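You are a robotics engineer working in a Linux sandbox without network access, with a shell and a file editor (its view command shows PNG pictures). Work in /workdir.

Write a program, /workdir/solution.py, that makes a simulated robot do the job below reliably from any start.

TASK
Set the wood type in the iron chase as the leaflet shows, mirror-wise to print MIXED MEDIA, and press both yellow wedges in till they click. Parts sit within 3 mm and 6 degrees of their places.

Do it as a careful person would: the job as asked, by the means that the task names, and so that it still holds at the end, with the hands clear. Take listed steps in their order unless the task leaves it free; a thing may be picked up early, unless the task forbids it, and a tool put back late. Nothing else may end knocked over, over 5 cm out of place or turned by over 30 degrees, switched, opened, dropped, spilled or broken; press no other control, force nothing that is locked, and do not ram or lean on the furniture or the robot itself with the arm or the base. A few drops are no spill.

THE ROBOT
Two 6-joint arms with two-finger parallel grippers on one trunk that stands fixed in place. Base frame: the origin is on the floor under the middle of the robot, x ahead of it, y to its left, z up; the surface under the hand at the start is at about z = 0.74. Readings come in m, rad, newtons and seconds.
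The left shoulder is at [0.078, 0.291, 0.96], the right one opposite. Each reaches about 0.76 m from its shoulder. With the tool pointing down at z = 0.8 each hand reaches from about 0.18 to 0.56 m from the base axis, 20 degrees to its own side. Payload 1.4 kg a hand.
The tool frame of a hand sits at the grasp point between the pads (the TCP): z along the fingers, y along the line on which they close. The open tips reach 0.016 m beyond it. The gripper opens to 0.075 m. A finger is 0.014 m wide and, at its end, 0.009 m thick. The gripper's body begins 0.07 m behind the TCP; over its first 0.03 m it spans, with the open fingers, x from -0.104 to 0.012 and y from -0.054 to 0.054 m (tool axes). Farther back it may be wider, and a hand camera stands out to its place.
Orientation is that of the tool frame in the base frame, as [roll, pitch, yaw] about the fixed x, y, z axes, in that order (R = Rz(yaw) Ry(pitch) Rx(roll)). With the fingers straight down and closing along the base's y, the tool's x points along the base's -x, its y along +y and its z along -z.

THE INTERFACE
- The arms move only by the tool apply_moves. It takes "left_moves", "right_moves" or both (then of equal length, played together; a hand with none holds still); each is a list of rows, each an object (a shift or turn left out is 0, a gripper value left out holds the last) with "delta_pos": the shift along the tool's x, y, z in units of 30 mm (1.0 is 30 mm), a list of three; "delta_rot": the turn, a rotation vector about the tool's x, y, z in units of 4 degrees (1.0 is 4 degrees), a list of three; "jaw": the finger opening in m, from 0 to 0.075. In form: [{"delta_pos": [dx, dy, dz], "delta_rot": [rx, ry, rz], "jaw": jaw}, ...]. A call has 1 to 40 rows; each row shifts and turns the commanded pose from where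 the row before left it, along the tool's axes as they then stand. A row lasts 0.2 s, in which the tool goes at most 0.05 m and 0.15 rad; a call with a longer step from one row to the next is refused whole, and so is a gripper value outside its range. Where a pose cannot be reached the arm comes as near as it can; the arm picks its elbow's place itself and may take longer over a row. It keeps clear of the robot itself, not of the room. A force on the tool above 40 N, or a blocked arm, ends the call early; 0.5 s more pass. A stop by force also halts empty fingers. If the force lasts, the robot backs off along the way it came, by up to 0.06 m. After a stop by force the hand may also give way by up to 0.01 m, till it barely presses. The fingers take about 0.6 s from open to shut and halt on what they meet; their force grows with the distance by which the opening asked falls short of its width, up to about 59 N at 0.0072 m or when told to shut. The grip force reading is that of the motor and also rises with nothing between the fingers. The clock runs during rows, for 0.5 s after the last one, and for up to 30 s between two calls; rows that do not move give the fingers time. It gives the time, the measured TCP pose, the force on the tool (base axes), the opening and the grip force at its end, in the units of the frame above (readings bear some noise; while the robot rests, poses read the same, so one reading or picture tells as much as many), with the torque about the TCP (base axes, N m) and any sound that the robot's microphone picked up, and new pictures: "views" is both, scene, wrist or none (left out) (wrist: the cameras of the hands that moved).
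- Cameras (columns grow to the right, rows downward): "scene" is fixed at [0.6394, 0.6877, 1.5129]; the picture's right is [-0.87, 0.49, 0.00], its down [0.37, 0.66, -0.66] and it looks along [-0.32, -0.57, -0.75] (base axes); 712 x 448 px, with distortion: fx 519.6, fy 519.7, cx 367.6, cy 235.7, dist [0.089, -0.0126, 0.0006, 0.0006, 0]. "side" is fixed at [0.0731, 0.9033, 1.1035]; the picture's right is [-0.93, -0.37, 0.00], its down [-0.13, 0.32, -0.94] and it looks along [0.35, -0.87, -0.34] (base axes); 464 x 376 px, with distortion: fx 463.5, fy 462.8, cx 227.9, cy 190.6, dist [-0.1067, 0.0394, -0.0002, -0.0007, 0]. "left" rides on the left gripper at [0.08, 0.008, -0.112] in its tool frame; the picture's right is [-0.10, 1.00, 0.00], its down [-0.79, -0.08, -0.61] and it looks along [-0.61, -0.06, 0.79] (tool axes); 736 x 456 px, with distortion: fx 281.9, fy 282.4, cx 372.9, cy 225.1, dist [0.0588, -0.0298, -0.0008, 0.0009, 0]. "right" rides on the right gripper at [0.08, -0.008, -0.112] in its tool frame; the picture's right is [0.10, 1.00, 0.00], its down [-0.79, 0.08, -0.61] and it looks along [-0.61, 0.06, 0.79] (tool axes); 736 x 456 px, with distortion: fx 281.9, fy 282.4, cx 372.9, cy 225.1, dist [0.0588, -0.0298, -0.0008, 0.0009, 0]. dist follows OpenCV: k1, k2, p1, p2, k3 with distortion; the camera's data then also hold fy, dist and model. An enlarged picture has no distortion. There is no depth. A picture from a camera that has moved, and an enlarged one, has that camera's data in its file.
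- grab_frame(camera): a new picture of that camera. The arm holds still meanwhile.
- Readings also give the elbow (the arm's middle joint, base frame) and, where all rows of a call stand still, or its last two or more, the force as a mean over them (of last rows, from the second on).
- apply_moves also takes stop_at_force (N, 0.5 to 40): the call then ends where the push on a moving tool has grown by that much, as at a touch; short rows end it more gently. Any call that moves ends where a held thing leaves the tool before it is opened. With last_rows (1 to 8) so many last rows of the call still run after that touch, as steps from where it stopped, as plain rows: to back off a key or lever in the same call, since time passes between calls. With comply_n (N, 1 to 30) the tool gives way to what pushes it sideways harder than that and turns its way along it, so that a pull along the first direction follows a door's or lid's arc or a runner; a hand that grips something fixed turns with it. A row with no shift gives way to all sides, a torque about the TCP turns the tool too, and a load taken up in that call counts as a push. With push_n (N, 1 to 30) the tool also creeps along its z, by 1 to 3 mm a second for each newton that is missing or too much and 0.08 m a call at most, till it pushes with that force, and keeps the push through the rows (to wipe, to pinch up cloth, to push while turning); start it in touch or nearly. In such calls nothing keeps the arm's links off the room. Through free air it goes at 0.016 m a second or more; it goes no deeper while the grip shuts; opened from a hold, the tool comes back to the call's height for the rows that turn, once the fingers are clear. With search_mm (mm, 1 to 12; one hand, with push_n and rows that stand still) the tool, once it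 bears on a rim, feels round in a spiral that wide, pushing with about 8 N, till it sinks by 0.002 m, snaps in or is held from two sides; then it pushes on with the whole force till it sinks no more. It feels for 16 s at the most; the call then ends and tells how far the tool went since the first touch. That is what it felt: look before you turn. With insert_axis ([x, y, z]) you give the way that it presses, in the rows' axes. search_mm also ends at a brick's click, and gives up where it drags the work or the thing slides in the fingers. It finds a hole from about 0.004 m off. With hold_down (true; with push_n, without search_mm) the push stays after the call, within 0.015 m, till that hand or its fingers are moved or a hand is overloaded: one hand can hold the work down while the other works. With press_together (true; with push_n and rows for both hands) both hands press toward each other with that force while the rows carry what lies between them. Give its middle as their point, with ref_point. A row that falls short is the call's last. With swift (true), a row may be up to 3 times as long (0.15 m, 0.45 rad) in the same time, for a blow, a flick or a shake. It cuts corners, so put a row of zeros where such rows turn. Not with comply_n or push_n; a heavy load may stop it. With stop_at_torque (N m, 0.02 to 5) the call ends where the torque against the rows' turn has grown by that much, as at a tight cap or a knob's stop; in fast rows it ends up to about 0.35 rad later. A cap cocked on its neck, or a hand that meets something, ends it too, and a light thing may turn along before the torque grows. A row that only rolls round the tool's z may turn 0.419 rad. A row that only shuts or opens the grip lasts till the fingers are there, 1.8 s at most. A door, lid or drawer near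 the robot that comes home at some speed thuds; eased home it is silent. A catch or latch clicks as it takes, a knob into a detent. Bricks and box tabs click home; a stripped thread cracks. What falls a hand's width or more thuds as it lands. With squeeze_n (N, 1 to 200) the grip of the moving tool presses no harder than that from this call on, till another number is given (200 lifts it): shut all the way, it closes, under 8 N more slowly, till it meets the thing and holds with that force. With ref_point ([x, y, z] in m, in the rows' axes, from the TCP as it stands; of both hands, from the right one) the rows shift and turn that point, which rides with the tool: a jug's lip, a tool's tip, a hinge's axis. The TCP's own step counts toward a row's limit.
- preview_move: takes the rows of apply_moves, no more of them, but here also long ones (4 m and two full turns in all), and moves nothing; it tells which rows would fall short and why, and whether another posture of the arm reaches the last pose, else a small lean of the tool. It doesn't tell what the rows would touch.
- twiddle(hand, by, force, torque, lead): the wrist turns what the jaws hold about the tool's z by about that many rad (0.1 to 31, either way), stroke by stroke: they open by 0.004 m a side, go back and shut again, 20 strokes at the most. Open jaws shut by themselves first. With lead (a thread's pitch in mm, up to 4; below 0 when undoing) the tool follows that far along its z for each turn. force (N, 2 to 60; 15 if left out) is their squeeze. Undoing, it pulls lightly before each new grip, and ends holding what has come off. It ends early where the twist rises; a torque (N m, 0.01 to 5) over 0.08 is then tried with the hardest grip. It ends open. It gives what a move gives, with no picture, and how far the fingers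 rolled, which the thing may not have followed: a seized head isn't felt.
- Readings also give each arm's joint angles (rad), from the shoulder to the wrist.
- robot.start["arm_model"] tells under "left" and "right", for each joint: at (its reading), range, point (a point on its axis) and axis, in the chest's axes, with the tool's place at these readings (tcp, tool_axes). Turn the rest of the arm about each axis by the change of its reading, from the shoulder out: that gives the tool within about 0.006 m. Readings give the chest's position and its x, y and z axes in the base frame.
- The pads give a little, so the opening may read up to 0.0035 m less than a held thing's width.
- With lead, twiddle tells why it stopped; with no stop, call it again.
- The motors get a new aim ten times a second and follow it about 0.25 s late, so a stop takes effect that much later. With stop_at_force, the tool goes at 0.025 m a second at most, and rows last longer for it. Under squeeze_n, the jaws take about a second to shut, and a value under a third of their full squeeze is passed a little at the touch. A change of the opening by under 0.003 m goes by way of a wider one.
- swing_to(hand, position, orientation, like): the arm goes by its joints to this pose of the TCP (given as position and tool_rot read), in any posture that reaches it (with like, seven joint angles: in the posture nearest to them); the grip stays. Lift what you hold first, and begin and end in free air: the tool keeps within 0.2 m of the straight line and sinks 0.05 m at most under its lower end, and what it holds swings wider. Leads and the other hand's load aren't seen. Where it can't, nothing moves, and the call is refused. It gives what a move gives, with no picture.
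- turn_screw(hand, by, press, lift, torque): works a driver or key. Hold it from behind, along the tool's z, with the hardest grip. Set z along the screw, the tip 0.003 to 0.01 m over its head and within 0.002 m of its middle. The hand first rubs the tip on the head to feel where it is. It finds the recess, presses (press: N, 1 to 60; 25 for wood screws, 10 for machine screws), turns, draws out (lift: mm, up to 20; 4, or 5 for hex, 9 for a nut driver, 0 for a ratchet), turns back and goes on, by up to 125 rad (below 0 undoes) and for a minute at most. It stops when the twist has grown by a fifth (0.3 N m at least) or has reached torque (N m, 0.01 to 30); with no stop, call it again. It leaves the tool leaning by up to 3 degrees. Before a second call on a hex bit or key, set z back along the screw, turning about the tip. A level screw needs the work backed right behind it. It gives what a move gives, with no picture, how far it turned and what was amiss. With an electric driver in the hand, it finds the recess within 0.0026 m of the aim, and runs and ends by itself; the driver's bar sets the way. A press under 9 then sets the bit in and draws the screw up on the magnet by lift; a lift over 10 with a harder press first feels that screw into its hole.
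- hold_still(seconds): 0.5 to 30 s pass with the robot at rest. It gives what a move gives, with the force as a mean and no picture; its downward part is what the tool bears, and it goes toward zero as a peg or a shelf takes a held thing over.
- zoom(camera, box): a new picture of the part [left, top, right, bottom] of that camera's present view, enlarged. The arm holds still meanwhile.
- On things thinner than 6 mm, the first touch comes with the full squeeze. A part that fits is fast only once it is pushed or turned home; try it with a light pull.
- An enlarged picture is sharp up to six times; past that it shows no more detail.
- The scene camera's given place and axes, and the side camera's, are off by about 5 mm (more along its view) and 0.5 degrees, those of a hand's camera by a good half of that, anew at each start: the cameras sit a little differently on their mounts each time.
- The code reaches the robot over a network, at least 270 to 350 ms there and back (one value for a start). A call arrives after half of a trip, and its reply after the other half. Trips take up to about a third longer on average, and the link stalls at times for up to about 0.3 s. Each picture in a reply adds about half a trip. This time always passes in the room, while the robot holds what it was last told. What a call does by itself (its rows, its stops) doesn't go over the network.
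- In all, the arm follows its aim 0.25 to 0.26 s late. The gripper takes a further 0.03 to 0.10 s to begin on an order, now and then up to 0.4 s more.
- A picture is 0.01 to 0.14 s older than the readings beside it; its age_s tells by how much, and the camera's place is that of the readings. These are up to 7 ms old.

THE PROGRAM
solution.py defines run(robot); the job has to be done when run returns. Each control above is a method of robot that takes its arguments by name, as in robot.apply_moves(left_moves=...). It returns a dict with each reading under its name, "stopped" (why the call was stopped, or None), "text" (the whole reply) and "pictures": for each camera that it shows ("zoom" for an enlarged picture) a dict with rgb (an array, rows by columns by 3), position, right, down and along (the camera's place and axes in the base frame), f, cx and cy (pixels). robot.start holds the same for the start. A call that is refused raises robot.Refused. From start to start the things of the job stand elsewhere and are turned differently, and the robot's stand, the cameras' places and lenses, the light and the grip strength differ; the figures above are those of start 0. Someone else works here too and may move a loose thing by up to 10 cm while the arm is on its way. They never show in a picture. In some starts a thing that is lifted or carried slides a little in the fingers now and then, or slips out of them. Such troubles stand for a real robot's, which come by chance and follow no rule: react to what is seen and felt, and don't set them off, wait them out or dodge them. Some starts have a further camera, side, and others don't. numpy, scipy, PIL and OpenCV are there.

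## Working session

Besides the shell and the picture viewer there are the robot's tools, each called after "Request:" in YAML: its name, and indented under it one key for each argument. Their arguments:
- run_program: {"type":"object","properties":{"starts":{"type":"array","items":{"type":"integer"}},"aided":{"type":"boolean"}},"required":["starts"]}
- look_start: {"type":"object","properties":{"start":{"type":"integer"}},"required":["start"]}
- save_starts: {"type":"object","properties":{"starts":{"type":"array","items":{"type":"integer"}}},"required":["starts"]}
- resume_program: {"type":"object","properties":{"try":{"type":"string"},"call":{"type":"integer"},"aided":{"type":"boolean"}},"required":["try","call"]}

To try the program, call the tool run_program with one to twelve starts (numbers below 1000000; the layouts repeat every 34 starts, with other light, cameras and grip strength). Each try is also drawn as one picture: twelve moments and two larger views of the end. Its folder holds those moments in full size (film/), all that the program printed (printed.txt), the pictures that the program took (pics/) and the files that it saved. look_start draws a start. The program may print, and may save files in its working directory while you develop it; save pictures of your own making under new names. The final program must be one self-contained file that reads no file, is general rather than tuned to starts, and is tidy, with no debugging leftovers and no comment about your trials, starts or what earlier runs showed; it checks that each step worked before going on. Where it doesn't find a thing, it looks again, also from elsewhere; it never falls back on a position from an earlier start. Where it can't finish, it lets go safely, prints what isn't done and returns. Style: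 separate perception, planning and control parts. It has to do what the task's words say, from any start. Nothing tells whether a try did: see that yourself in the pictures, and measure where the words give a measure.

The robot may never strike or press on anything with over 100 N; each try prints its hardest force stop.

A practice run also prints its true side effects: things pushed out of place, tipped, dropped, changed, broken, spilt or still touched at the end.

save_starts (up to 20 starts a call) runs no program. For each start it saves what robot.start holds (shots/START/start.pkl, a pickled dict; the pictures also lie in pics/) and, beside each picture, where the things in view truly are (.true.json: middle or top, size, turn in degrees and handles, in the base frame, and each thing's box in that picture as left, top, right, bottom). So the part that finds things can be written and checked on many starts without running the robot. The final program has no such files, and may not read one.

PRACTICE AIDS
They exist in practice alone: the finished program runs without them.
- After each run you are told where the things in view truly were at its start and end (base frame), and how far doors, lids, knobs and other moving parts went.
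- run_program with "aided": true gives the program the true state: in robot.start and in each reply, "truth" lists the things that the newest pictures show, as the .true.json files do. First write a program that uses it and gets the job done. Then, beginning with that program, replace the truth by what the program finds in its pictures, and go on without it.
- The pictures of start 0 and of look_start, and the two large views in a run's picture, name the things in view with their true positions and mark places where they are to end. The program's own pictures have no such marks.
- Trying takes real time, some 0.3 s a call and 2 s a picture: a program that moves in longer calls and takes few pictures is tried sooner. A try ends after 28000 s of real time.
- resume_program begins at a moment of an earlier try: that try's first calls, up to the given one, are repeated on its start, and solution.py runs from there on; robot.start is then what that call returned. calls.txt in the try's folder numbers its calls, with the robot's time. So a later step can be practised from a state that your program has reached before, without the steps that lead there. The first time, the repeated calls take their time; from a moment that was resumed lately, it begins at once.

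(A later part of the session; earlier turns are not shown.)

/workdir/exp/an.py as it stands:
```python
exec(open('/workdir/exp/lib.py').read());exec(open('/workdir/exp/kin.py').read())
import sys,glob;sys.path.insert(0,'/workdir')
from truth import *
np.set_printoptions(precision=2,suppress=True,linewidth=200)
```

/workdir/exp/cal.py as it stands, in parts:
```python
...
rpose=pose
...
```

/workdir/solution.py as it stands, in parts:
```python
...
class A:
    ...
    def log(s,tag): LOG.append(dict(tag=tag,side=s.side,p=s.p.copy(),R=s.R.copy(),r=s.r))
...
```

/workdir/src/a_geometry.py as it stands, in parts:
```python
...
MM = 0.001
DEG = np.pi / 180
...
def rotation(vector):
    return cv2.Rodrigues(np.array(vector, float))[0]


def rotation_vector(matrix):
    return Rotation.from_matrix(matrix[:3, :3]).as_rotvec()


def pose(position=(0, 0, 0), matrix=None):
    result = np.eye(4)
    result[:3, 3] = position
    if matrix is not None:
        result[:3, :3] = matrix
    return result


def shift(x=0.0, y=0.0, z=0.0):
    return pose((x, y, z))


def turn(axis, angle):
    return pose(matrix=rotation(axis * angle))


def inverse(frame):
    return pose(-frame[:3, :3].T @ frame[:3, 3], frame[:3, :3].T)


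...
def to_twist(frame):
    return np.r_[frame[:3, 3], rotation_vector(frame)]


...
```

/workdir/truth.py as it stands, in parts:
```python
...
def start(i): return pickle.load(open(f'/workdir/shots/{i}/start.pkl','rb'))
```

```bash
cd /workdir; cat > src/f_kinematics.py <<'EOF'


# ======================================================================================
# Planning: the arm's kinematics
# ======================================================================================

SIDES = {"left": 1, "right": -1}
SHOULDER_AXIS, SHOULDER_OUT, SHOULDER_HEIGHT = (0.06, 0.30), 0.02, 0.96
UPPER_ARM, FOREARM, FOREARM_BEND = 0.264, np.hypot(0.245, 0.06), np.arctan2(0.06, 0.245)
WRIST_LINK, WRIST_TO_TOOL = 0.074, np.array([0.044, 0.0, 0.1663])
PITCH_LIMIT, ROLL_LIMIT = 1.515, 2.04
DOWN = np.diag([-1.0, 1.0, -1.0, 1.0])


def shoulder(side):
    return np.array([SHOULDER_AXIS[0], SIDES[side] * SHOULDER_AXIS[1], SHOULDER_HEIGHT])


def forward(side, joints):
    """Tool pose for the joints: swivel, shoulder, elbow, and the wrist's pitch, yaw and roll."""
    swivel, upper, elbow, pitch, yaw, roll = joints
    lower, tilt = upper + elbow - FOREARM_BEND, upper + elbow + pitch - np.pi
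    out = SHOULDER_OUT + UPPER_ARM * np.sin(upper) + FOREARM * np.sin(lower) - WRIST_LINK * np.sin(tilt)
    up = UPPER_ARM * np.cos(upper) + FOREARM * np.cos(lower) - WRIST_LINK * np.cos(tilt)
    return (pose(shoulder(side)) @ turn(Z, swivel) @ shift(out, 0, up) @ turn(Y, tilt) @ turn(X, yaw)
            @ turn(Z, roll) @ DOWN @ pose(WRIST_TO_TOOL))


def solve(side, tools):
    """Joints for one tool pose or a stack of them, and by how much the arm could stretch further."""
    axes = tools[..., :3, :3]
    wrist = tools[..., :3, 3] - axes @ WRIST_TO_TOOL - shoulder(side)
    swivel = np.arctan2(wrist[..., 1], wrist[..., 0])
    cos, sin = np.cos(swivel)[..., None], np.sin(swivel)[..., None]
    outward = cos * axes[..., 0, :] + sin * axes[..., 1, :]
    sideways = cos * axes[..., 1, :] - sin * axes[..., 0, :]
    tilt = np.arctan2(-outward[..., 2], -axes[..., 2, 2])
    yaw = np.arcsin(np.clip(sideways[..., 2], -1, 1))
    roll = np.arctan2(-sideways[..., 0], sideways[..., 1])
    out = np.hypot(wrist[..., 0], wrist[..., 1]) - SHOULDER_OUT + WRIST_LINK * np.sin(tilt)
    up = wrist[..., 2] + WRIST_LINK * np.cos(tilt)
    span = np.hypot(out, up)
    bend = np.arccos(np.clip((span ** 2 - UPPER_ARM ** 2 - FOREARM ** 2) / (2 * UPPER_ARM * FOREARM), -1, 1))
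    upper = np.arctan2(out, up) - np.arctan2(FOREARM * np.sin(bend), UPPER_ARM + FOREARM * np.cos(bend))
    elbow = bend + FOREARM_BEND
    joints = np.stack([swivel, upper, elbow, tilt + np.pi - upper - elbow, yaw, roll], -1)
    return joints, UPPER_ARM + FOREARM - span


def jacobian(side, joints):
    """Shift and turn of the tool, in the base's axes, for each joint."""
    tool, columns = forward(side, joints), []
    for nudge in np.eye(6) * 1e-5:
        columns.append(difference(forward(side, joints + nudge), tool) / 1e-5)
    return np.array(columns).T


def difference(frame, other):
    """Shift and turn, in the base's axes, that lead from the other pose to this one."""
    return np.r_[frame[:3, 3] - other[:3, 3], rotation_vector(frame[:3, :3] @ other[:3, :3].T)]


def displaced(frame, change):
    return pose(frame[:3, 3] + change[:3], rotation(change[3:]) @ frame[:3, :3])
EOF
cat > exp/arm1.py <<'EOF'
class JointPlay:
    """Learns how far each joint trails its aim: a steady sag plus friction against the motion."""
    def __init__(self):
        self.state = np.c_[np.zeros(6), np.array([0.3, 0.8, 0.35, 0.35, 0.42, 0.37]) * DEG]
        self.noise = np.array([0.08, 0.15, 0.22, 0.18, 0.12, 0.1]) * DEG
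        self.covariance = np.array([np.diag([0.2, 0.1]) ** 2 * DEG ** 2] * 6)

    def lead(self, motion):
        return self.state[:, 0] + self.state[:, 1] * np.tanh(motion / (0.06 * DEG))

    def doubt(self, angle):
        self.covariance[:, 0, 0] += angle ** 2

    def learn(self, lag, motion):
        for joint in np.flatnonzero(np.abs(motion) > 0.15 * DEG):
            row = np.array([1.0, np.sign(motion[joint])])
            spread = self.covariance[joint] @ row
            gain = spread / (row @ spread + self.noise[joint] ** 2)
            self.state[joint] += gain * (lag[joint] - row @ self.state[joint])
            self.covariance[joint] -= np.outer(gain, spread)
        self.doubt(0.03 * DEG)

class Arm:
    def __init__(self, robot, side):
        self.robot, self.side, self.reply = robot, side, robot.start
        self.play = JointPlay(); self.aim = self.read(); self.log=[]
    def read(self):
        return pose(self.reply[self.side + "_position"], Rotation.from_euler("xyz", self.reply[self.side + "_tool_rot"]).as_matrix())
    def follow(self, tools, jaw=None, takeup=True, learn=True, pace=0.04, tag='', **opt):
        q0 = qs = solve(self.side, self.read())[0]; aims=[]
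        for T in tools:
            q = solve(self.side, T)[0]; lead = self.play.lead(q - q0); d = difference(T, forward(self.side, q0))
            n = int(max(1, np.ceil(np.linalg.norm(d[:3]) / pace), np.ceil(np.linalg.norm(d[3:]) / 0.11)))
            aims += [forward(self.side, q0 + (q - q0) * i / n + lead) for i in range(0 if takeup else 1, n + 1)]
            last = q - q0; q0 = q
        rows=[]
        for A in aims:
            t = to_twist(inverse(self.aim) @ A); self.aim = A
            rows.append({"delta_pos": (t[:3] / 0.03).tolist(), "delta_rot": (t[3:] / (4 * DEG)).tolist()})
        if jaw is not None: rows[0]['jaw']=jaw
        self.reply = self.robot.apply_moves(**{self.side + "_moves": rows}, **opt)
        q = solve(self.side, self.read())[0]; lag=solve(self.side, self.aim)[0] - q
        self.play.doubt(0.15*DEG*min(1,np.abs(q-qs).max()/0.3))
        if learn: self.play.learn(lag, np.where(np.abs(q-qs)>0.12*DEG,last,0))
        self.log.append(dict(tag=tag,T=tools[-1],read=self.read(),aim=self.aim,state=self.play.state.copy(),r={k:v for k,v in self.reply.items() if k not in('truth','pictures')},truth=self.reply.get('truth')))
EOF
cat src/a_geometry.py src/f_kinematics.py exp/arm1.py > solution.py; cat >> solution.py <<'EOF'
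import pickle
def TT(p,yaw,pit=0): return pose(p)@turn(Z,yaw*DEG)@turn(Y,-pit*DEG)@DOWN
def run(robot):
    T=robot.start['truth'];C=[t for t in T if 'chase' in t['name']][0]
    a=Arm(robot,'left');b=Arm(robot,'right');pics=[];pv=[]
    for m in (a,b):
        s=SIDES[m.side];m.follow([TT([0.27,s*0.42,0.99],s*5,0)],takeup=False,views='wrist');pics.append((m.side,m.reply['pictures'][m.side],m.reply))
    for box in ([0,0,712,448],):
        pics.append(('scene',robot.grab_frame(camera='scene')['pictures']['scene'],None))
    c=robot.start['pictures']['scene'];Rc=np.array([c['right'],c['down'],c['along']])
    for y in (-.3,.03,.36):
        v=(np.array([[x,y+d,.76] for x in (C['centre'][0]-.19,C['centre'][0]+.23) for d in (-.2,.2)])-c['position'])@Rc.T
        u=v[:,:2]/v[:,2:]*c['f']+[c['cx'],c['cy']];lo=np.maximum(u.min(0),0);hi=np.minimum(u.max(0),[712,448])
        pics.append(('zoom',robot.zoom(camera='scene',box=[int(lo[0]),int(lo[1]),int(hi[0]),int(hi[1])])['pictures']['zoom'],None))
    if abs(C['centre'][0]-.386)<.0005 or abs(C['centre'][0]-.429)<.0005:
        rng=np.random.default_rng(1);P=np.array(C['centre'])
        a.follow([TT([0.36,0.2,0.88],-70)],takeup=False)
        for p,pit in ((P+[0,0,.07],0),([0.50,0.05,0.81],15)):
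          for k in range(6):
            G=TT(np.array(p)+rng.uniform(-1,1,3)*[.02,.03,.005],-90+rng.uniform(-5,5),pit)
            for it in range(3): a.follow([G],tag='it%d'%it)
            a.follow([shift(0,0,-.012)@G],tag='down',pace=.005)
        a.follow([TT(P+[0,0,.06],-90)],jaw=0)
        for z in range(30,-14,-4): a.follow([TT(P+[0,0,z*MM+.012],-90)],tag='press',learn=z>10)
        a.follow([TT(P+[0,0,.018],-90)]);a.follow([TT(P+[0.03,0,.018],-90)])
        for x in range(36,76,4): a.follow([TT(P+[x*MM,0,.018],-90)],tag='side',learn=False)
        a.follow([TT(P+[0.03,0,.018],-90)]);a.follow([TT(P+[0,0.1,.1],-45)],jaw=0.075)
        if abs(C['centre'][0]-.386)<.0005:
          for y,z,yaw,pit in [(y,z,yaw,pit) for y,z in ((.3,.772),(.05,.772),(.15,.83)) for yaw,pit in ((0,0),(0,-20),(0,20),(-45,0),(-90,0),(-90,20),(-90,-20),(-120,0),(45,0))]:
            poses=[a.aim]+[TT([x,y,z],yaw,pit) for x in np.linspace(.33,.14,39)];rows=[]
            for A,B in zip(poses,poses[1:]):
                t=to_twist(inverse(A)@B);rows.append({"delta_pos": (t[:3] / 0.03).tolist(), "delta_rot": (t[3:] / (4 * DEG)).tolist()})
            pv.append((y,z,yaw,pit,robot.preview_move(left_moves=rows)['text']))
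    pickle.dump(dict(log=a.log,pics=pics,pv=pv),open('log.pkl','wb'))
EOF
python3 - <<'EOF'
exec(open('/workdir/exp/cal.py').read());exec(open('src/f_kinematics.py').read())
for side in SIDES:
  for st in (0,3):
    s=start(st);T=pose(*rpose(s,side));q,m=solve(side,T);print(q,joints(s,side),np.abs(forward(side,q)-T).max())
q=np.array([.4,.9,.8,1.0,.3,-1.5]);print(solve('left',forward('left',q))[0])
EOF
```

```text
[-0.44  0.1   1.62  1.41  0.01  0.44] [0.44 0.1  1.62 1.41 1.58 0.44] 1.1102230246251565e-16
[ 0.42  0.1   1.71  1.33  0.01 -0.41] [-0.42  0.1   1.71  1.33  1.58 -0.41] 1.9081958235744878e-16
[ 0.75  0.26  1.47  1.41 -0.01 -0.75] [0.75 0.26 1.47 1.41 1.58 0.75] 1.3183898417423734e-16
[ 0.26  0.33  1.5   1.32  0.01 -0.26] [0.26 0.33 1.5  1.32 1.56 0.26] 1.1102230246251565e-16
[ 0.4  0.9  0.8  1.   0.3 -1.5]
```

Request:
run_program:
  starts: [0,2,3,7,8,14,16,18]
  aided: true

```text
start 0: the program ran to its end; ended at 130 s after 108 calls; force stops 0; side effects: none; picture: runs/009_start0/film.png
truly, at the start (base frame, m): iron chase middle [0.386, 0.06, 0.754], turned -84.0 degrees; letter m block middle [0.368, 0.458, 0.755], turned -37.0 degrees; letter i block middle [0.256, -0.009, 0.752], turned 72.0 degrees; letter x block middle [0.349, 0.359, 0.758], turned -149.0 degrees; letter e block middle [0.34, -0.17, 0.758], turned -106.0 degrees; letter d block middle [0.267, 0.359, 0.755], turned 93.0 degrees; red diamond block middle [0.326, -0.253, 0.758], turned 75.0 degrees; blue star block middle [0.4, -0.32, 0.758], turned 39.0 degrees; letter m block middle [0.276, 0.228, 0.757], turned -39.0 degrees; letter e block middle [0.533, -0.123, 0.758], turned -31.0 degrees; letter d block middle [0.554, 0.283, 0.758], turned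 -19.0 degrees; letter i block middle [0.468, -0.251, 0.758], turned -148.0 degrees; letter a block middle [0.48, 0.419, 0.758], turned -44.0 degrees; spacing bar middle [0.54, -0.001, 0.752], turned -61.0 degrees; yellow wedge middle [0.557, 0.207, 0.756], turned 40.0 degrees; yellow wedge middle [0.516, -0.241, 0.756], turned 146.0 degrees
truly, at the end (base frame, m): iron chase middle [0.386, 0.06, 0.754], turned -84.0 degrees; letter m block middle [0.368, 0.458, 0.755], turned -37.0 degrees; letter i block middle [0.256, -0.009, 0.752], turned 72.0 degrees; letter x block middle [0.349, 0.359, 0.758], turned -149.0 degrees; letter e block middle [0.34, -0.17, 0.758], turned -106.0 degrees; letter d block middle [0.267, 0.359, 0.755], turned 93.0 degrees; red diamond block middle [0.326, -0.253, 0.758], turned 75.0 degrees; blue star block middle [0.4, -0.32, 0.758], turned 39.0 degrees; letter m block middle [0.276, 0.228, 0.757], turned -39.0 degrees; letter e block middle [0.533, -0.123, 0.758], turned -31.0 degrees; letter d block middle [0.554, 0.283, 0.758], turned -19.0 degrees; letter i block middle [0.468, -0.251, 0.758], turned -148.0 degrees; letter a block middle [0.48, 0.419, 0.758], turned -44.0 degrees; spacing bar middle [0.54, -0.001, 0.752], turned -61.0 degrees; yellow wedge middle [0.557, 0.207, 0.756], turned 40.0 degrees; yellow wedge middle [0.516, -0.241, 0.756], turned 146.0 degrees

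start 2: the program ran to its end; ended at 117 s after 81 calls; force stops 0; side effects: none; picture: runs/009_start2/film.png
truly, at the start (base frame, m): iron chase middle [0.429, -0.038, 0.754], turned -90.0 degrees; letter m block middle [0.39, 0.123, 0.758], turned 112.0 degrees; letter i block middle [0.338, -0.345, 0.758], turned 155.0 degrees; letter x block middle [0.487, 0.358, 0.757], turned -107.0 degrees; letter e block middle [0.589, -0.317, 0.758], turned 100.0 degrees; letter d block middle [0.403, 0.321, 0.758], turned -168.0 degrees; red diamond block middle [0.338, -0.199, 0.758], turned 11.0 degrees; blue star block middle [0.323, 0.028, 0.757], turned 124.0 degrees; letter m block middle [0.383, 0.254, 0.758], turned 105.0 degrees; letter e block middle [0.453, -0.412, 0.758], turned 86.0 degrees; letter d block middle [0.322, 0.186, 0.756], turned -117.0 degrees; letter i block middle [0.4, -0.379, 0.758], turned 33.0 degrees; letter a block middle [0.492, 0.306, 0.758], turned 75.0 degrees; spacing bar middle [0.549, 0.068, 0.752], turned 94.0 degrees; yellow wedge middle [0.585, 0.198, 0.756], turned -13.0 degrees; yellow wedge middle [0.598, -0.259, 0.756], turned -84.0 degrees
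truly, at the end (base frame, m): iron chase middle [0.429, -0.038, 0.754], turned -90.0 degrees; letter m block middle [0.39, 0.123, 0.758], turned 112.0 degrees; letter i block middle [0.338, -0.345, 0.758], turned 155.0 degrees; letter x block middle [0.487, 0.358, 0.756], turned -106.0 degrees; letter e block middle [0.589, -0.317, 0.758], turned 100.0 degrees; letter d block middle [0.403, 0.321, 0.758], turned -168.0 degrees; red diamond block middle [0.338, -0.199, 0.758], turned 11.0 degrees; blue star block middle [0.323, 0.028, 0.757], turned 124.0 degrees; letter m block middle [0.383, 0.254, 0.758], turned 105.0 degrees; letter e block middle [0.453, -0.412, 0.758], turned 86.0 degrees; letter d block middle [0.322, 0.186, 0.756], turned -117.0 degrees; letter i block middle [0.4, -0.379, 0.758], turned 33.0 degrees; letter a block middle [0.492, 0.306, 0.758], turned 75.0 degrees; spacing bar middle [0.549, 0.068, 0.752], turned 94.0 degrees; yellow wedge middle [0.585, 0.198, 0.756], turned -13.0 degrees; yellow wedge middle [0.598, -0.259, 0.756], turned -84.0 degrees

start 3: the program ran to its end; ended at 5 s after 6 calls; force stops 0; side effects: none; picture: runs/009_start3/film.png
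truly, at the start (base frame, m): iron chase middle [0.291, -0.005, 0.754], turned 74.0 degrees; letter m block middle [0.332, 0.255, 0.758], turned 169.0 degrees; letter i block middle [0.42, 0.009, 0.758], turned 6.0 degrees; letter x block middle [0.516, 0.137, 0.758], turned -115.0 degrees; letter e block middle [0.301, -0.171, 0.758], turned 142.0 degrees; letter d block middle [0.394, 0.371, 0.758], turned 119.0 degrees; red diamond block middle [0.499, -0.132, 0.758], turned 49.0 degrees; blue star block middle [0.232, -0.315, 0.758], turned -48.0 degrees; letter m block middle [0.22, 0.253, 0.757], turned 108.0 degrees; letter e block middle [0.449, -0.298, 0.758], turned -145.0 degrees; letter d block middle [0.279, 0.327, 0.758], turned -42.0 degrees; letter i block middle [0.237, -0.241, 0.758], turned -95.0 degrees; letter a block middle [0.421, 0.124, 0.758], turned -98.0 degrees; spacing bar middle [0.468, 0.004, 0.752], turned -89.0 degrees; yellow wedge middle [0.508, 0.191, 0.756], turned 76.0 degrees; yellow wedge middle [0.336, -0.342, 0.756], turned 22.0 degrees
truly, at the end (base frame, m): iron chase middle [0.291, -0.005, 0.754], turned 74.0 degrees; letter m block middle [0.332, 0.255, 0.758], turned 169.0 degrees; letter i block middle [0.42, 0.009, 0.758], turned 6.0 degrees; letter x block middle [0.516, 0.137, 0.758], turned -115.0 degrees; letter e block middle [0.301, -0.171, 0.758], turned 142.0 degrees; letter d block middle [0.394, 0.371, 0.758], turned 119.0 degrees; red diamond block middle [0.499, -0.132, 0.758], turned 49.0 degrees; blue star block middle [0.232, -0.315, 0.758], turned -48.0 degrees; letter m block middle [0.22, 0.253, 0.757], turned 108.0 degrees; letter e block middle [0.449, -0.298, 0.758], turned -145.0 degrees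; letter d block middle [0.279, 0.327, 0.758], turned -42.0 degrees; letter i block middle [0.237, -0.241, 0.758], turned -95.0 degrees; letter a block middle [0.421, 0.124, 0.758], turned -98.0 degrees; spacing bar middle [0.468, 0.004, 0.752], turned -89.0 degrees; yellow wedge middle [0.508, 0.191, 0.756], turned 76.0 degrees; yellow wedge middle [0.336, -0.342, 0.756], turned 22.0 degrees

start 7: the program ran to its end; ended at 7 s after 6 calls; force stops 0; side effects: none; picture: runs/009_start7/film.png
truly, at the start (base frame, m): iron chase middle [0.511, 0.105, 0.754], turned -2.0 degrees; letter m block middle [0.422, 0.483, 0.758], turned -110.0 degrees; letter i block middle [0.324, -0.005, 0.756], turned 118.0 degrees; letter x block middle [0.567, 0.396, 0.758], turned -96.0 degrees; letter e block middle [0.302, 0.059, 0.752], turned -17.0 degrees; letter d block middle [0.614, 0.264, 0.758], turned -115.0 degrees; red diamond block middle [0.59, -0.044, 0.758], turned -177.0 degrees; blue star block middle [0.48, 0.243, 0.758], turned 91.0 degrees; letter m block middle [0.336, 0.37, 0.758], turned -40.0 degrees; letter e block middle [0.514, -0.086, 0.758], turned -77.0 degrees; letter d block middle [0.312, 0.292, 0.755], turned -52.0 degrees; letter i block middle [0.356, -0.17, 0.758], turned -106.0 degrees; letter a block middle [0.501, 0.472, 0.758], turned 54.0 degrees; spacing bar middle [0.479, 0.316, 0.752], turned -175.0 degrees; yellow wedge middle [0.644, 0.207, 0.756], turned -3.0 degrees; yellow wedge middle [0.354, -0.076, 0.756], turned 117.0 degrees
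truly, at the end (base frame, m): iron chase middle [0.511, 0.105, 0.754], turned -2.0 degrees; letter m block middle [0.422, 0.483, 0.758], turned -110.0 degrees; letter i block middle [0.324, -0.005, 0.756], turned 118.0 degrees; letter x block middle [0.567, 0.396, 0.758], turned -96.0 degrees; letter e block middle [0.302, 0.059, 0.752], turned -17.0 degrees; letter d block middle [0.614, 0.264, 0.758], turned -115.0 degrees; red diamond block middle [0.59, -0.044, 0.758], turned -177.0 degrees; blue star block middle [0.48, 0.243, 0.758], turned 91.0 degrees; letter m block middle [0.336, 0.37, 0.758], turned -40.0 degrees; letter e block middle [0.514, -0.086, 0.758], turned -77.0 degrees; letter d block middle [0.312, 0.292, 0.755], turned -52.0 degrees; letter i block middle [0.356, -0.17, 0.758], turned -106.0 degrees; letter a block middle [0.501, 0.472, 0.758], turned 54.0 degrees; spacing bar middle [0.479, 0.316, 0.752], turned -175.0 degrees; yellow wedge middle [0.644, 0.207, 0.756], turned -3.0 degrees; yellow wedge middle [0.354, -0.076, 0.756], turned 117.0 degrees

start 8: the program ran to its end; ended at 7 s after 6 calls; force stops 0; side effects: none; picture: runs/009_start8/film.png
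truly, at the start (base frame, m): iron chase middle [0.332, 0.1, 0.754], turned -90.0 degrees; letter m block middle [0.506, 0.358, 0.758], turned 47.0 degrees; letter i block middle [0.27, -0.061, 0.758], turned -125.0 degrees; letter x block middle [0.518, 0.071, 0.758], turned 94.0 degrees; letter e block middle [0.362, -0.283, 0.758], turned -67.0 degrees; letter d block middle [0.384, 0.441, 0.758], turned -129.0 degrees; red diamond block middle [0.216, -0.205, 0.755], turned 34.0 degrees; blue star block middle [0.426, -0.257, 0.758], turned 90.0 degrees; letter m block middle [0.45, 0.119, 0.758], turned -7.0 degrees; letter e block middle [0.218, -0.005, 0.755], turned -103.0 degrees; letter d block middle [0.409, 0.501, 0.756], turned 66.0 degrees; letter i block middle [0.471, -0.181, 0.758], turned 82.0 degrees; letter a block middle [0.202, 0.182, 0.752], turned -12.0 degrees; spacing bar middle [0.482, -0.052, 0.752], turned 93.0 degrees; yellow wedge middle [0.497, 0.238, 0.756], turned -135.0 degrees; yellow wedge middle [0.545, -0.143, 0.756], turned -146.0 degrees
truly, at the end (base frame, m): iron chase middle [0.332, 0.1, 0.754], turned -90.0 degrees; letter m block middle [0.506, 0.358, 0.758], turned 47.0 degrees; letter i block middle [0.27, -0.061, 0.758], turned -125.0 degrees; letter x block middle [0.518, 0.071, 0.758], turned 94.0 degrees; letter e block middle [0.362, -0.283, 0.758], turned -67.0 degrees; letter d block middle [0.384, 0.441, 0.758], turned -129.0 degrees; red diamond block middle [0.216, -0.205, 0.755], turned 34.0 degrees; blue star block middle [0.426, -0.257, 0.758], turned 90.0 degrees; letter m block middle [0.45, 0.119, 0.758], turned -7.0 degrees; letter e block middle [0.218, -0.005, 0.755], turned -103.0 degrees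; letter d block middle [0.409, 0.501, 0.756], turned 66.0 degrees; letter i block middle [0.471, -0.181, 0.758], turned 82.0 degrees; letter a block middle [0.202, 0.182, 0.752], turned -12.0 degrees; spacing bar middle [0.482, -0.052, 0.752], turned 93.0 degrees; yellow wedge middle [0.497, 0.238, 0.756], turned -135.0 degrees; yellow wedge middle [0.545, -0.143, 0.756], turned -146.0 degrees

start 14: the program ran to its end; ended at 6 s after 6 calls; force stops 0; side effects: none; picture: runs/009_start14/film.png
truly, at the start (base frame, m): iron chase middle [0.354, 0.005, 0.754], turned -180.0 degrees; letter m block middle [0.517, 0.21, 0.758], turned 75.0 degrees; letter i block middle [0.55, -0.364, 0.758], turned 62.0 degrees; letter x block middle [0.332, 0.308, 0.758], turned -51.0 degrees; letter e block middle [0.57, -0.131, 0.758], turned 142.0 degrees; letter d block middle [0.382, 0.15, 0.758], turned 139.0 degrees; red diamond block middle [0.347, -0.23, 0.758], turned 166.0 degrees; blue star block middle [0.467, -0.208, 0.758], turned -90.0 degrees; letter m block middle [0.253, 0.25, 0.752], turned 93.0 degrees; letter e block middle [0.266, -0.162, 0.755], turned -83.0 degrees; letter d block middle [0.583, -0.07, 0.758], turned 18.0 degrees; letter i block middle [0.381, -0.173, 0.758], turned -149.0 degrees; letter a block middle [0.527, 0.286, 0.758], turned -133.0 degrees; spacing bar middle [0.527, 0.0, 0.752], turned -88.0 degrees; yellow wedge middle [0.43, 0.384, 0.756], turned -176.0 degrees; yellow wedge middle [0.455, -0.157, 0.756], turned -38.0 degrees
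truly, at the end (base frame, m): iron chase middle [0.354, 0.005, 0.754], turned -180.0 degrees; letter m block middle [0.517, 0.21, 0.758], turned 75.0 degrees; letter i block middle [0.55, -0.364, 0.758], turned 62.0 degrees; letter x block middle [0.332, 0.308, 0.758], turned -51.0 degrees; letter e block middle [0.57, -0.131, 0.758], turned 142.0 degrees; letter d block middle [0.382, 0.15, 0.758], turned 139.0 degrees; red diamond block middle [0.347, -0.23, 0.758], turned 166.0 degrees; blue star block middle [0.467, -0.208, 0.758], turned -90.0 degrees; letter m block middle [0.253, 0.25, 0.752], turned 93.0 degrees; letter e block middle [0.266, -0.162, 0.755], turned -83.0 degrees; letter d block middle [0.583, -0.07, 0.758], turned 18.0 degrees; letter i block middle [0.381, -0.173, 0.758], turned -149.0 degrees; letter a block middle [0.527, 0.286, 0.758], turned -133.0 degrees; spacing bar middle [0.527, 0.0, 0.752], turned -88.0 degrees; yellow wedge middle [0.43, 0.384, 0.756], turned -176.0 degrees; yellow wedge middle [0.455, -0.157, 0.756], turned -38.0 degrees

start 16: the program ran to its end; ended at 6 s after 6 calls; force stops 0; side effects: none; picture: runs/009_start16/film.png
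truly, at the start (base frame, m): iron chase middle [0.432, 0.0, 0.754], turned -90.0 degrees; letter m block middle [0.329, 0.106, 0.757], turned 83.0 degrees; letter i block middle [0.586, -0.278, 0.758], turned -165.0 degrees; letter x block middle [0.375, 0.35, 0.758], turned -81.0 degrees; letter e block middle [0.582, -0.17, 0.758], turned 138.0 degrees; letter d block middle [0.574, 0.294, 0.758], turned -179.0 degrees; red diamond block middle [0.325, -0.103, 0.756], turned -80.0 degrees; blue star block middle [0.559, -0.378, 0.758], turned -32.0 degrees; letter m block middle [0.57, 0.229, 0.758], turned -146.0 degrees; letter e block middle [0.635, 0.064, 0.758], turned 176.0 degrees; letter d block middle [0.39, 0.149, 0.758], turned -81.0 degrees; letter i block middle [0.383, -0.378, 0.758], turned 115.0 degrees; letter a block middle [0.375, 0.256, 0.758], turned -108.0 degrees; spacing bar middle [0.561, -0.033, 0.752], turned 97.0 degrees; yellow wedge middle [0.481, 0.213, 0.756], turned 30.0 degrees; yellow wedge middle [0.303, -0.188, 0.748], turned -53.0 degrees
truly, at the end (base frame, m): iron chase middle [0.432, 0.0, 0.754], turned -90.0 degrees; letter m block middle [0.329, 0.106, 0.757], turned 83.0 degrees; letter i block middle [0.586, -0.278, 0.758], turned -165.0 degrees; letter x block middle [0.375, 0.35, 0.758], turned -81.0 degrees; letter e block middle [0.582, -0.17, 0.758], turned 138.0 degrees; letter d block middle [0.574, 0.294, 0.758], turned -179.0 degrees; red diamond block middle [0.325, -0.103, 0.756], turned -80.0 degrees; blue star block middle [0.559, -0.378, 0.758], turned -32.0 degrees; letter m block middle [0.57, 0.229, 0.758], turned -146.0 degrees; letter e block middle [0.635, 0.064, 0.758], turned 176.0 degrees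; letter d block middle [0.39, 0.149, 0.758], turned -81.0 degrees; letter i block middle [0.383, -0.378, 0.758], turned 115.0 degrees; letter a block middle [0.375, 0.256, 0.758], turned -108.0 degrees; spacing bar middle [0.561, -0.033, 0.752], turned 97.0 degrees; yellow wedge middle [0.481, 0.213, 0.756], turned 30.0 degrees; yellow wedge middle [0.303, -0.188, 0.748], turned -53.0 degrees

start 18: the program ran to its end; ended at 7 s after 6 calls; force stops 0; side effects: none; picture: runs/009_start18/film.png
truly, at the start (base frame, m): iron chase middle [0.476, 0.149, 0.754], turned -91.0 degrees; letter m block middle [0.585, 0.176, 0.758], turned 60.0 degrees; letter i block middle [0.369, 0.223, 0.756], turned 29.0 degrees; letter x block middle [0.361, 0.161, 0.755], turned -108.0 degrees; letter e block middle [0.624, -0.03, 0.758], turned -39.0 degrees; letter d block middle [0.462, 0.298, 0.758], turned 4.0 degrees; red diamond block middle [0.397, -0.092, 0.758], turned 141.0 degrees; blue star block middle [0.58, 0.098, 0.758], turned 137.0 degrees; letter m block middle [0.497, 0.378, 0.758], turned 150.0 degrees; letter e block middle [0.543, -0.258, 0.752], turned -93.0 degrees; letter d block middle [0.641, 0.242, 0.758], turned -161.0 degrees; letter i block middle [0.676, 0.099, 0.758], turned -176.0 degrees; letter a block middle [0.413, 0.307, 0.758], turned -15.0 degrees; spacing bar middle [0.638, 0.373, 0.752], turned 93.0 degrees; yellow wedge middle [0.44, 0.537, 0.756], turned 153.0 degrees; yellow wedge middle [0.525, -0.099, 0.756], turned -147.0 degrees
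truly, at the end (base frame, m): iron chase middle [0.476, 0.149, 0.754], turned -91.0 degrees; letter m block middle [0.585, 0.176, 0.758], turned 60.0 degrees; letter i block middle [0.369, 0.223, 0.756], turned 29.0 degrees; letter x block middle [0.361, 0.161, 0.755], turned -108.0 degrees; letter e block middle [0.624, -0.03, 0.758], turned -39.0 degrees; letter d block middle [0.462, 0.298, 0.758], turned 4.0 degrees; red diamond block middle [0.397, -0.092, 0.758], turned 141.0 degrees; blue star block middle [0.58, 0.098, 0.758], turned 137.0 degrees; letter m block middle [0.497, 0.378, 0.758], turned 150.0 degrees; letter e block middle [0.543, -0.258, 0.752], turned -93.0 degrees; letter d block middle [0.641, 0.242, 0.758], turned -161.0 degrees; letter i block middle [0.676, 0.099, 0.758], turned -176.0 degrees; letter a block middle [0.413, 0.307, 0.758], turned -15.0 degrees; spacing bar middle [0.638, 0.373, 0.752], turned 93.0 degrees; yellow wedge middle [0.44, 0.537, 0.756], turned 153.0 degrees; yellow wedge middle [0.525, -0.099, 0.756], turned -147.0 degrees
```

```bash
cd /workdir; ls; ls src exp runs; wc -l src/*.py exp/*.py; cat src/a_geometry.py src/b_shapes.py
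```

```text
exp
pics
runs
shots
solution.py
src
start0
truth.py
exp:
an.py
arm1.py
cal.py
cal_blocks.py
cal_chase.py
cal_chase2.py
cal_fing.py
cal_fing2.py
chase_fits.pkl
errmodel.py
kin.py
lib.py
mont.py
mounts.pkl

runs:
002_start1
003_start0
004_start0
005_start0
006_start0
007_start0
007_start6
008_start0
008_start6
008_start9
009_start0
009_start14
009_start16
009_start18
009_start2
009_start3
009_start7
009_start8

src:
a_geometry.py
b_shapes.py
c_edges.py
f_kinematics.py
   83 src/a_geometry.py
   70 src/b_shapes.py
  174 src/c_edges.py
   64 src/f_kinematics.py
    4 exp/an.py
   45 exp/arm1.py
   54 exp/cal.py
   68 exp/cal_blocks.py
   26 exp/cal_chase.py
   18 exp/cal_chase2.py
   21 exp/cal_fing.py
   33 exp/cal_fing2.py
   33 exp/errmodel.py
   25 exp/kin.py
   35 exp/lib.py
   25 exp/mont.py
  778 total
"""Sets wood type in a chase, mirror-wise, and locks both rows with their wedges.

Lengths are in metres, angles in radians, poses are 4 x 4 matrices.  The frame of the chase and of
each part has its origin under the middle, x along the rows, y toward the top of the letters, z up.
"""
import itertools
from dataclasses import dataclass, field

import cv2
import numpy as np
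from scipy.spatial.transform import Rotation

cv2.setNumThreads(1)

MM = 0.001
DEG = np.pi / 180
X, Y, Z = np.eye(3)


# ======================================================================================
# Geometry
# ======================================================================================

def rotation(vector):
    return cv2.Rodrigues(np.array(vector, float))[0]


def rotation_vector(matrix):
    return Rotation.from_matrix(matrix[:3, :3]).as_rotvec()


def pose(position=(0, 0, 0), matrix=None):
    result = np.eye(4)
    result[:3, 3] = position
    if matrix is not None:
        result[:3, :3] = matrix
    return result


def shift(x=0.0, y=0.0, z=0.0):
    return pose((x, y, z))


def turn(axis, angle):
    return pose(matrix=rotation(axis * angle))


def inverse(frame):
    return pose(-frame[:3, :3].T @ frame[:3, 3], frame[:3, :3].T)


def apply(frame, points):
    return np.asarray(points) @ frame[:3, :3].T + frame[:3, 3]


def from_twist(twist):
    return pose(twist[:3], rotation(twist[3:]))


def to_twist(frame):
    return np.r_[frame[:3, 3], rotation_vector(frame)]


def heading(frame):
    return np.arctan2(frame[1, 0], frame[0, 0])


def lean(frame):
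    return np.arccos(np.clip(frame[2, 2], -1, 1))


def wrap(angle, period=2 * np.pi):
    return (angle + period / 2) % period - period / 2


def unit(vectors):
    vectors = np.asarray(vectors, float)
    return vectors / np.maximum(np.linalg.norm(vectors, axis=-1, keepdims=True), 1e-12)


def distance(a, b):
    """Distance between the origins of two poses, seen from above."""
    return float(np.linalg.norm(a[:2, 3] - b[:2, 3]))


# ======================================================================================
# The things of the job
# ======================================================================================

ANY, BRIGHT, DARK = (0, 0, 0), (0.5, 0.3, 0.2), (-0.7, -0.3, 0)
WOOD, BROWN, RED, BLUE = (1.0, 0, -0.5), (1.3, -1.3, 0), (1, -0.5, 0), (-0.3, 0, 1)
YELLOW, IRON = (0.8, 0.3, -0.8), (0.9, -1.5, 0.9)


class Outline:
    """Points along the edges of a solid, each with the normals of its two faces.

    colour is the way the colour falls from the solid to what lies behind it, crease_colour the way
    it falls from the first face to the second.  An edge with relief belongs to a raised figure.
    """

    def __init__(self):
        self.rows = []

    def add(self, start, end, first, second, colour, crease_colour=ANY, radius=0.0, relief=0.0,
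            trust=1.0, crease_trust=0.4, step=2.0):
        """Adds one edge; its measures are in millimetres."""
        start, end = np.array(start, float), np.array(end, float)
        length = np.linalg.norm(end - start)
        margin = min(0.4 * length, 0.7 + radius)
        count = max(1, round((length - 2 * margin) / step))
        for place in margin + (np.arange(count) + 0.5) / count * (length - 2 * margin):
            point = start + (end - start) * place / length
            self.rows.append([*point * MM, *(end - start) / length, *unit(first), *unit(second), *colour,
                              *crease_colour, radius * MM, relief * MM, trust, crease_trust])

    def add_prism(self, profile, low, high, axes=np.eye(3), **look):
        """A convex profile, counter-clockwise in the first two axes, drawn out along the third."""
        corners = np.c_[profile, np.zeros(len(profile))] @ axes
        up = axes[2]
        normals = unit(np.cross(np.roll(corners, -1, 0) - corners, up))
        for i, (a, b) in enumerate(zip(corners, np.roll(corners, -1, 0))):
            self.add(a + high * up, b + high * up, up, normals[i], **look)
            self.add(a + low * up, b + low * up, -up, normals[i], **look)
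            self.add(a + low * up, a + high * up, normals[i - 1], normals[i], **look)

    def add_figure(self, polygon, top, relief, colour, **look):
        """A raised figure; its polygon runs counter-clockwise, that of a hole clockwise."""
        corners = np.c_[polygon, np.full(len(polygon), top)]
        for a, b in zip(corners, np.roll(corners, -1, 0)):
            self.add(a, b, Z, np.cross(b - a, Z), colour, relief=relief, **look)

    def finish(self):
        table = np.array(self.rows)
        self.point, self.tangent, self.first, self.second, self.colour, self.crease_colour = \
            np.split(table[:, :18], 6, axis=1)
        self.radius, self.relief, self.trust, self.crease_trust = table[:, 18:].T
        return self


def rectangle(width, depth, y=0.0):
    return [(width / 2, y - depth / 2), (width / 2, y + depth / 2),
            (-width / 2, y + depth / 2), (-width / 2, y - depth / 2)]


def with_mirror_image(half):
    """Completes a polygon from its half at x >= 0, given upward."""
    return half + [(-x, y) for x, y in reversed(half) if x]


def with_lower_half(half):
    """Completes a polygon from its half at y >= 0, given from right to left."""
    return half + [(x, -y) for x, y in reversed(half) if y]
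```

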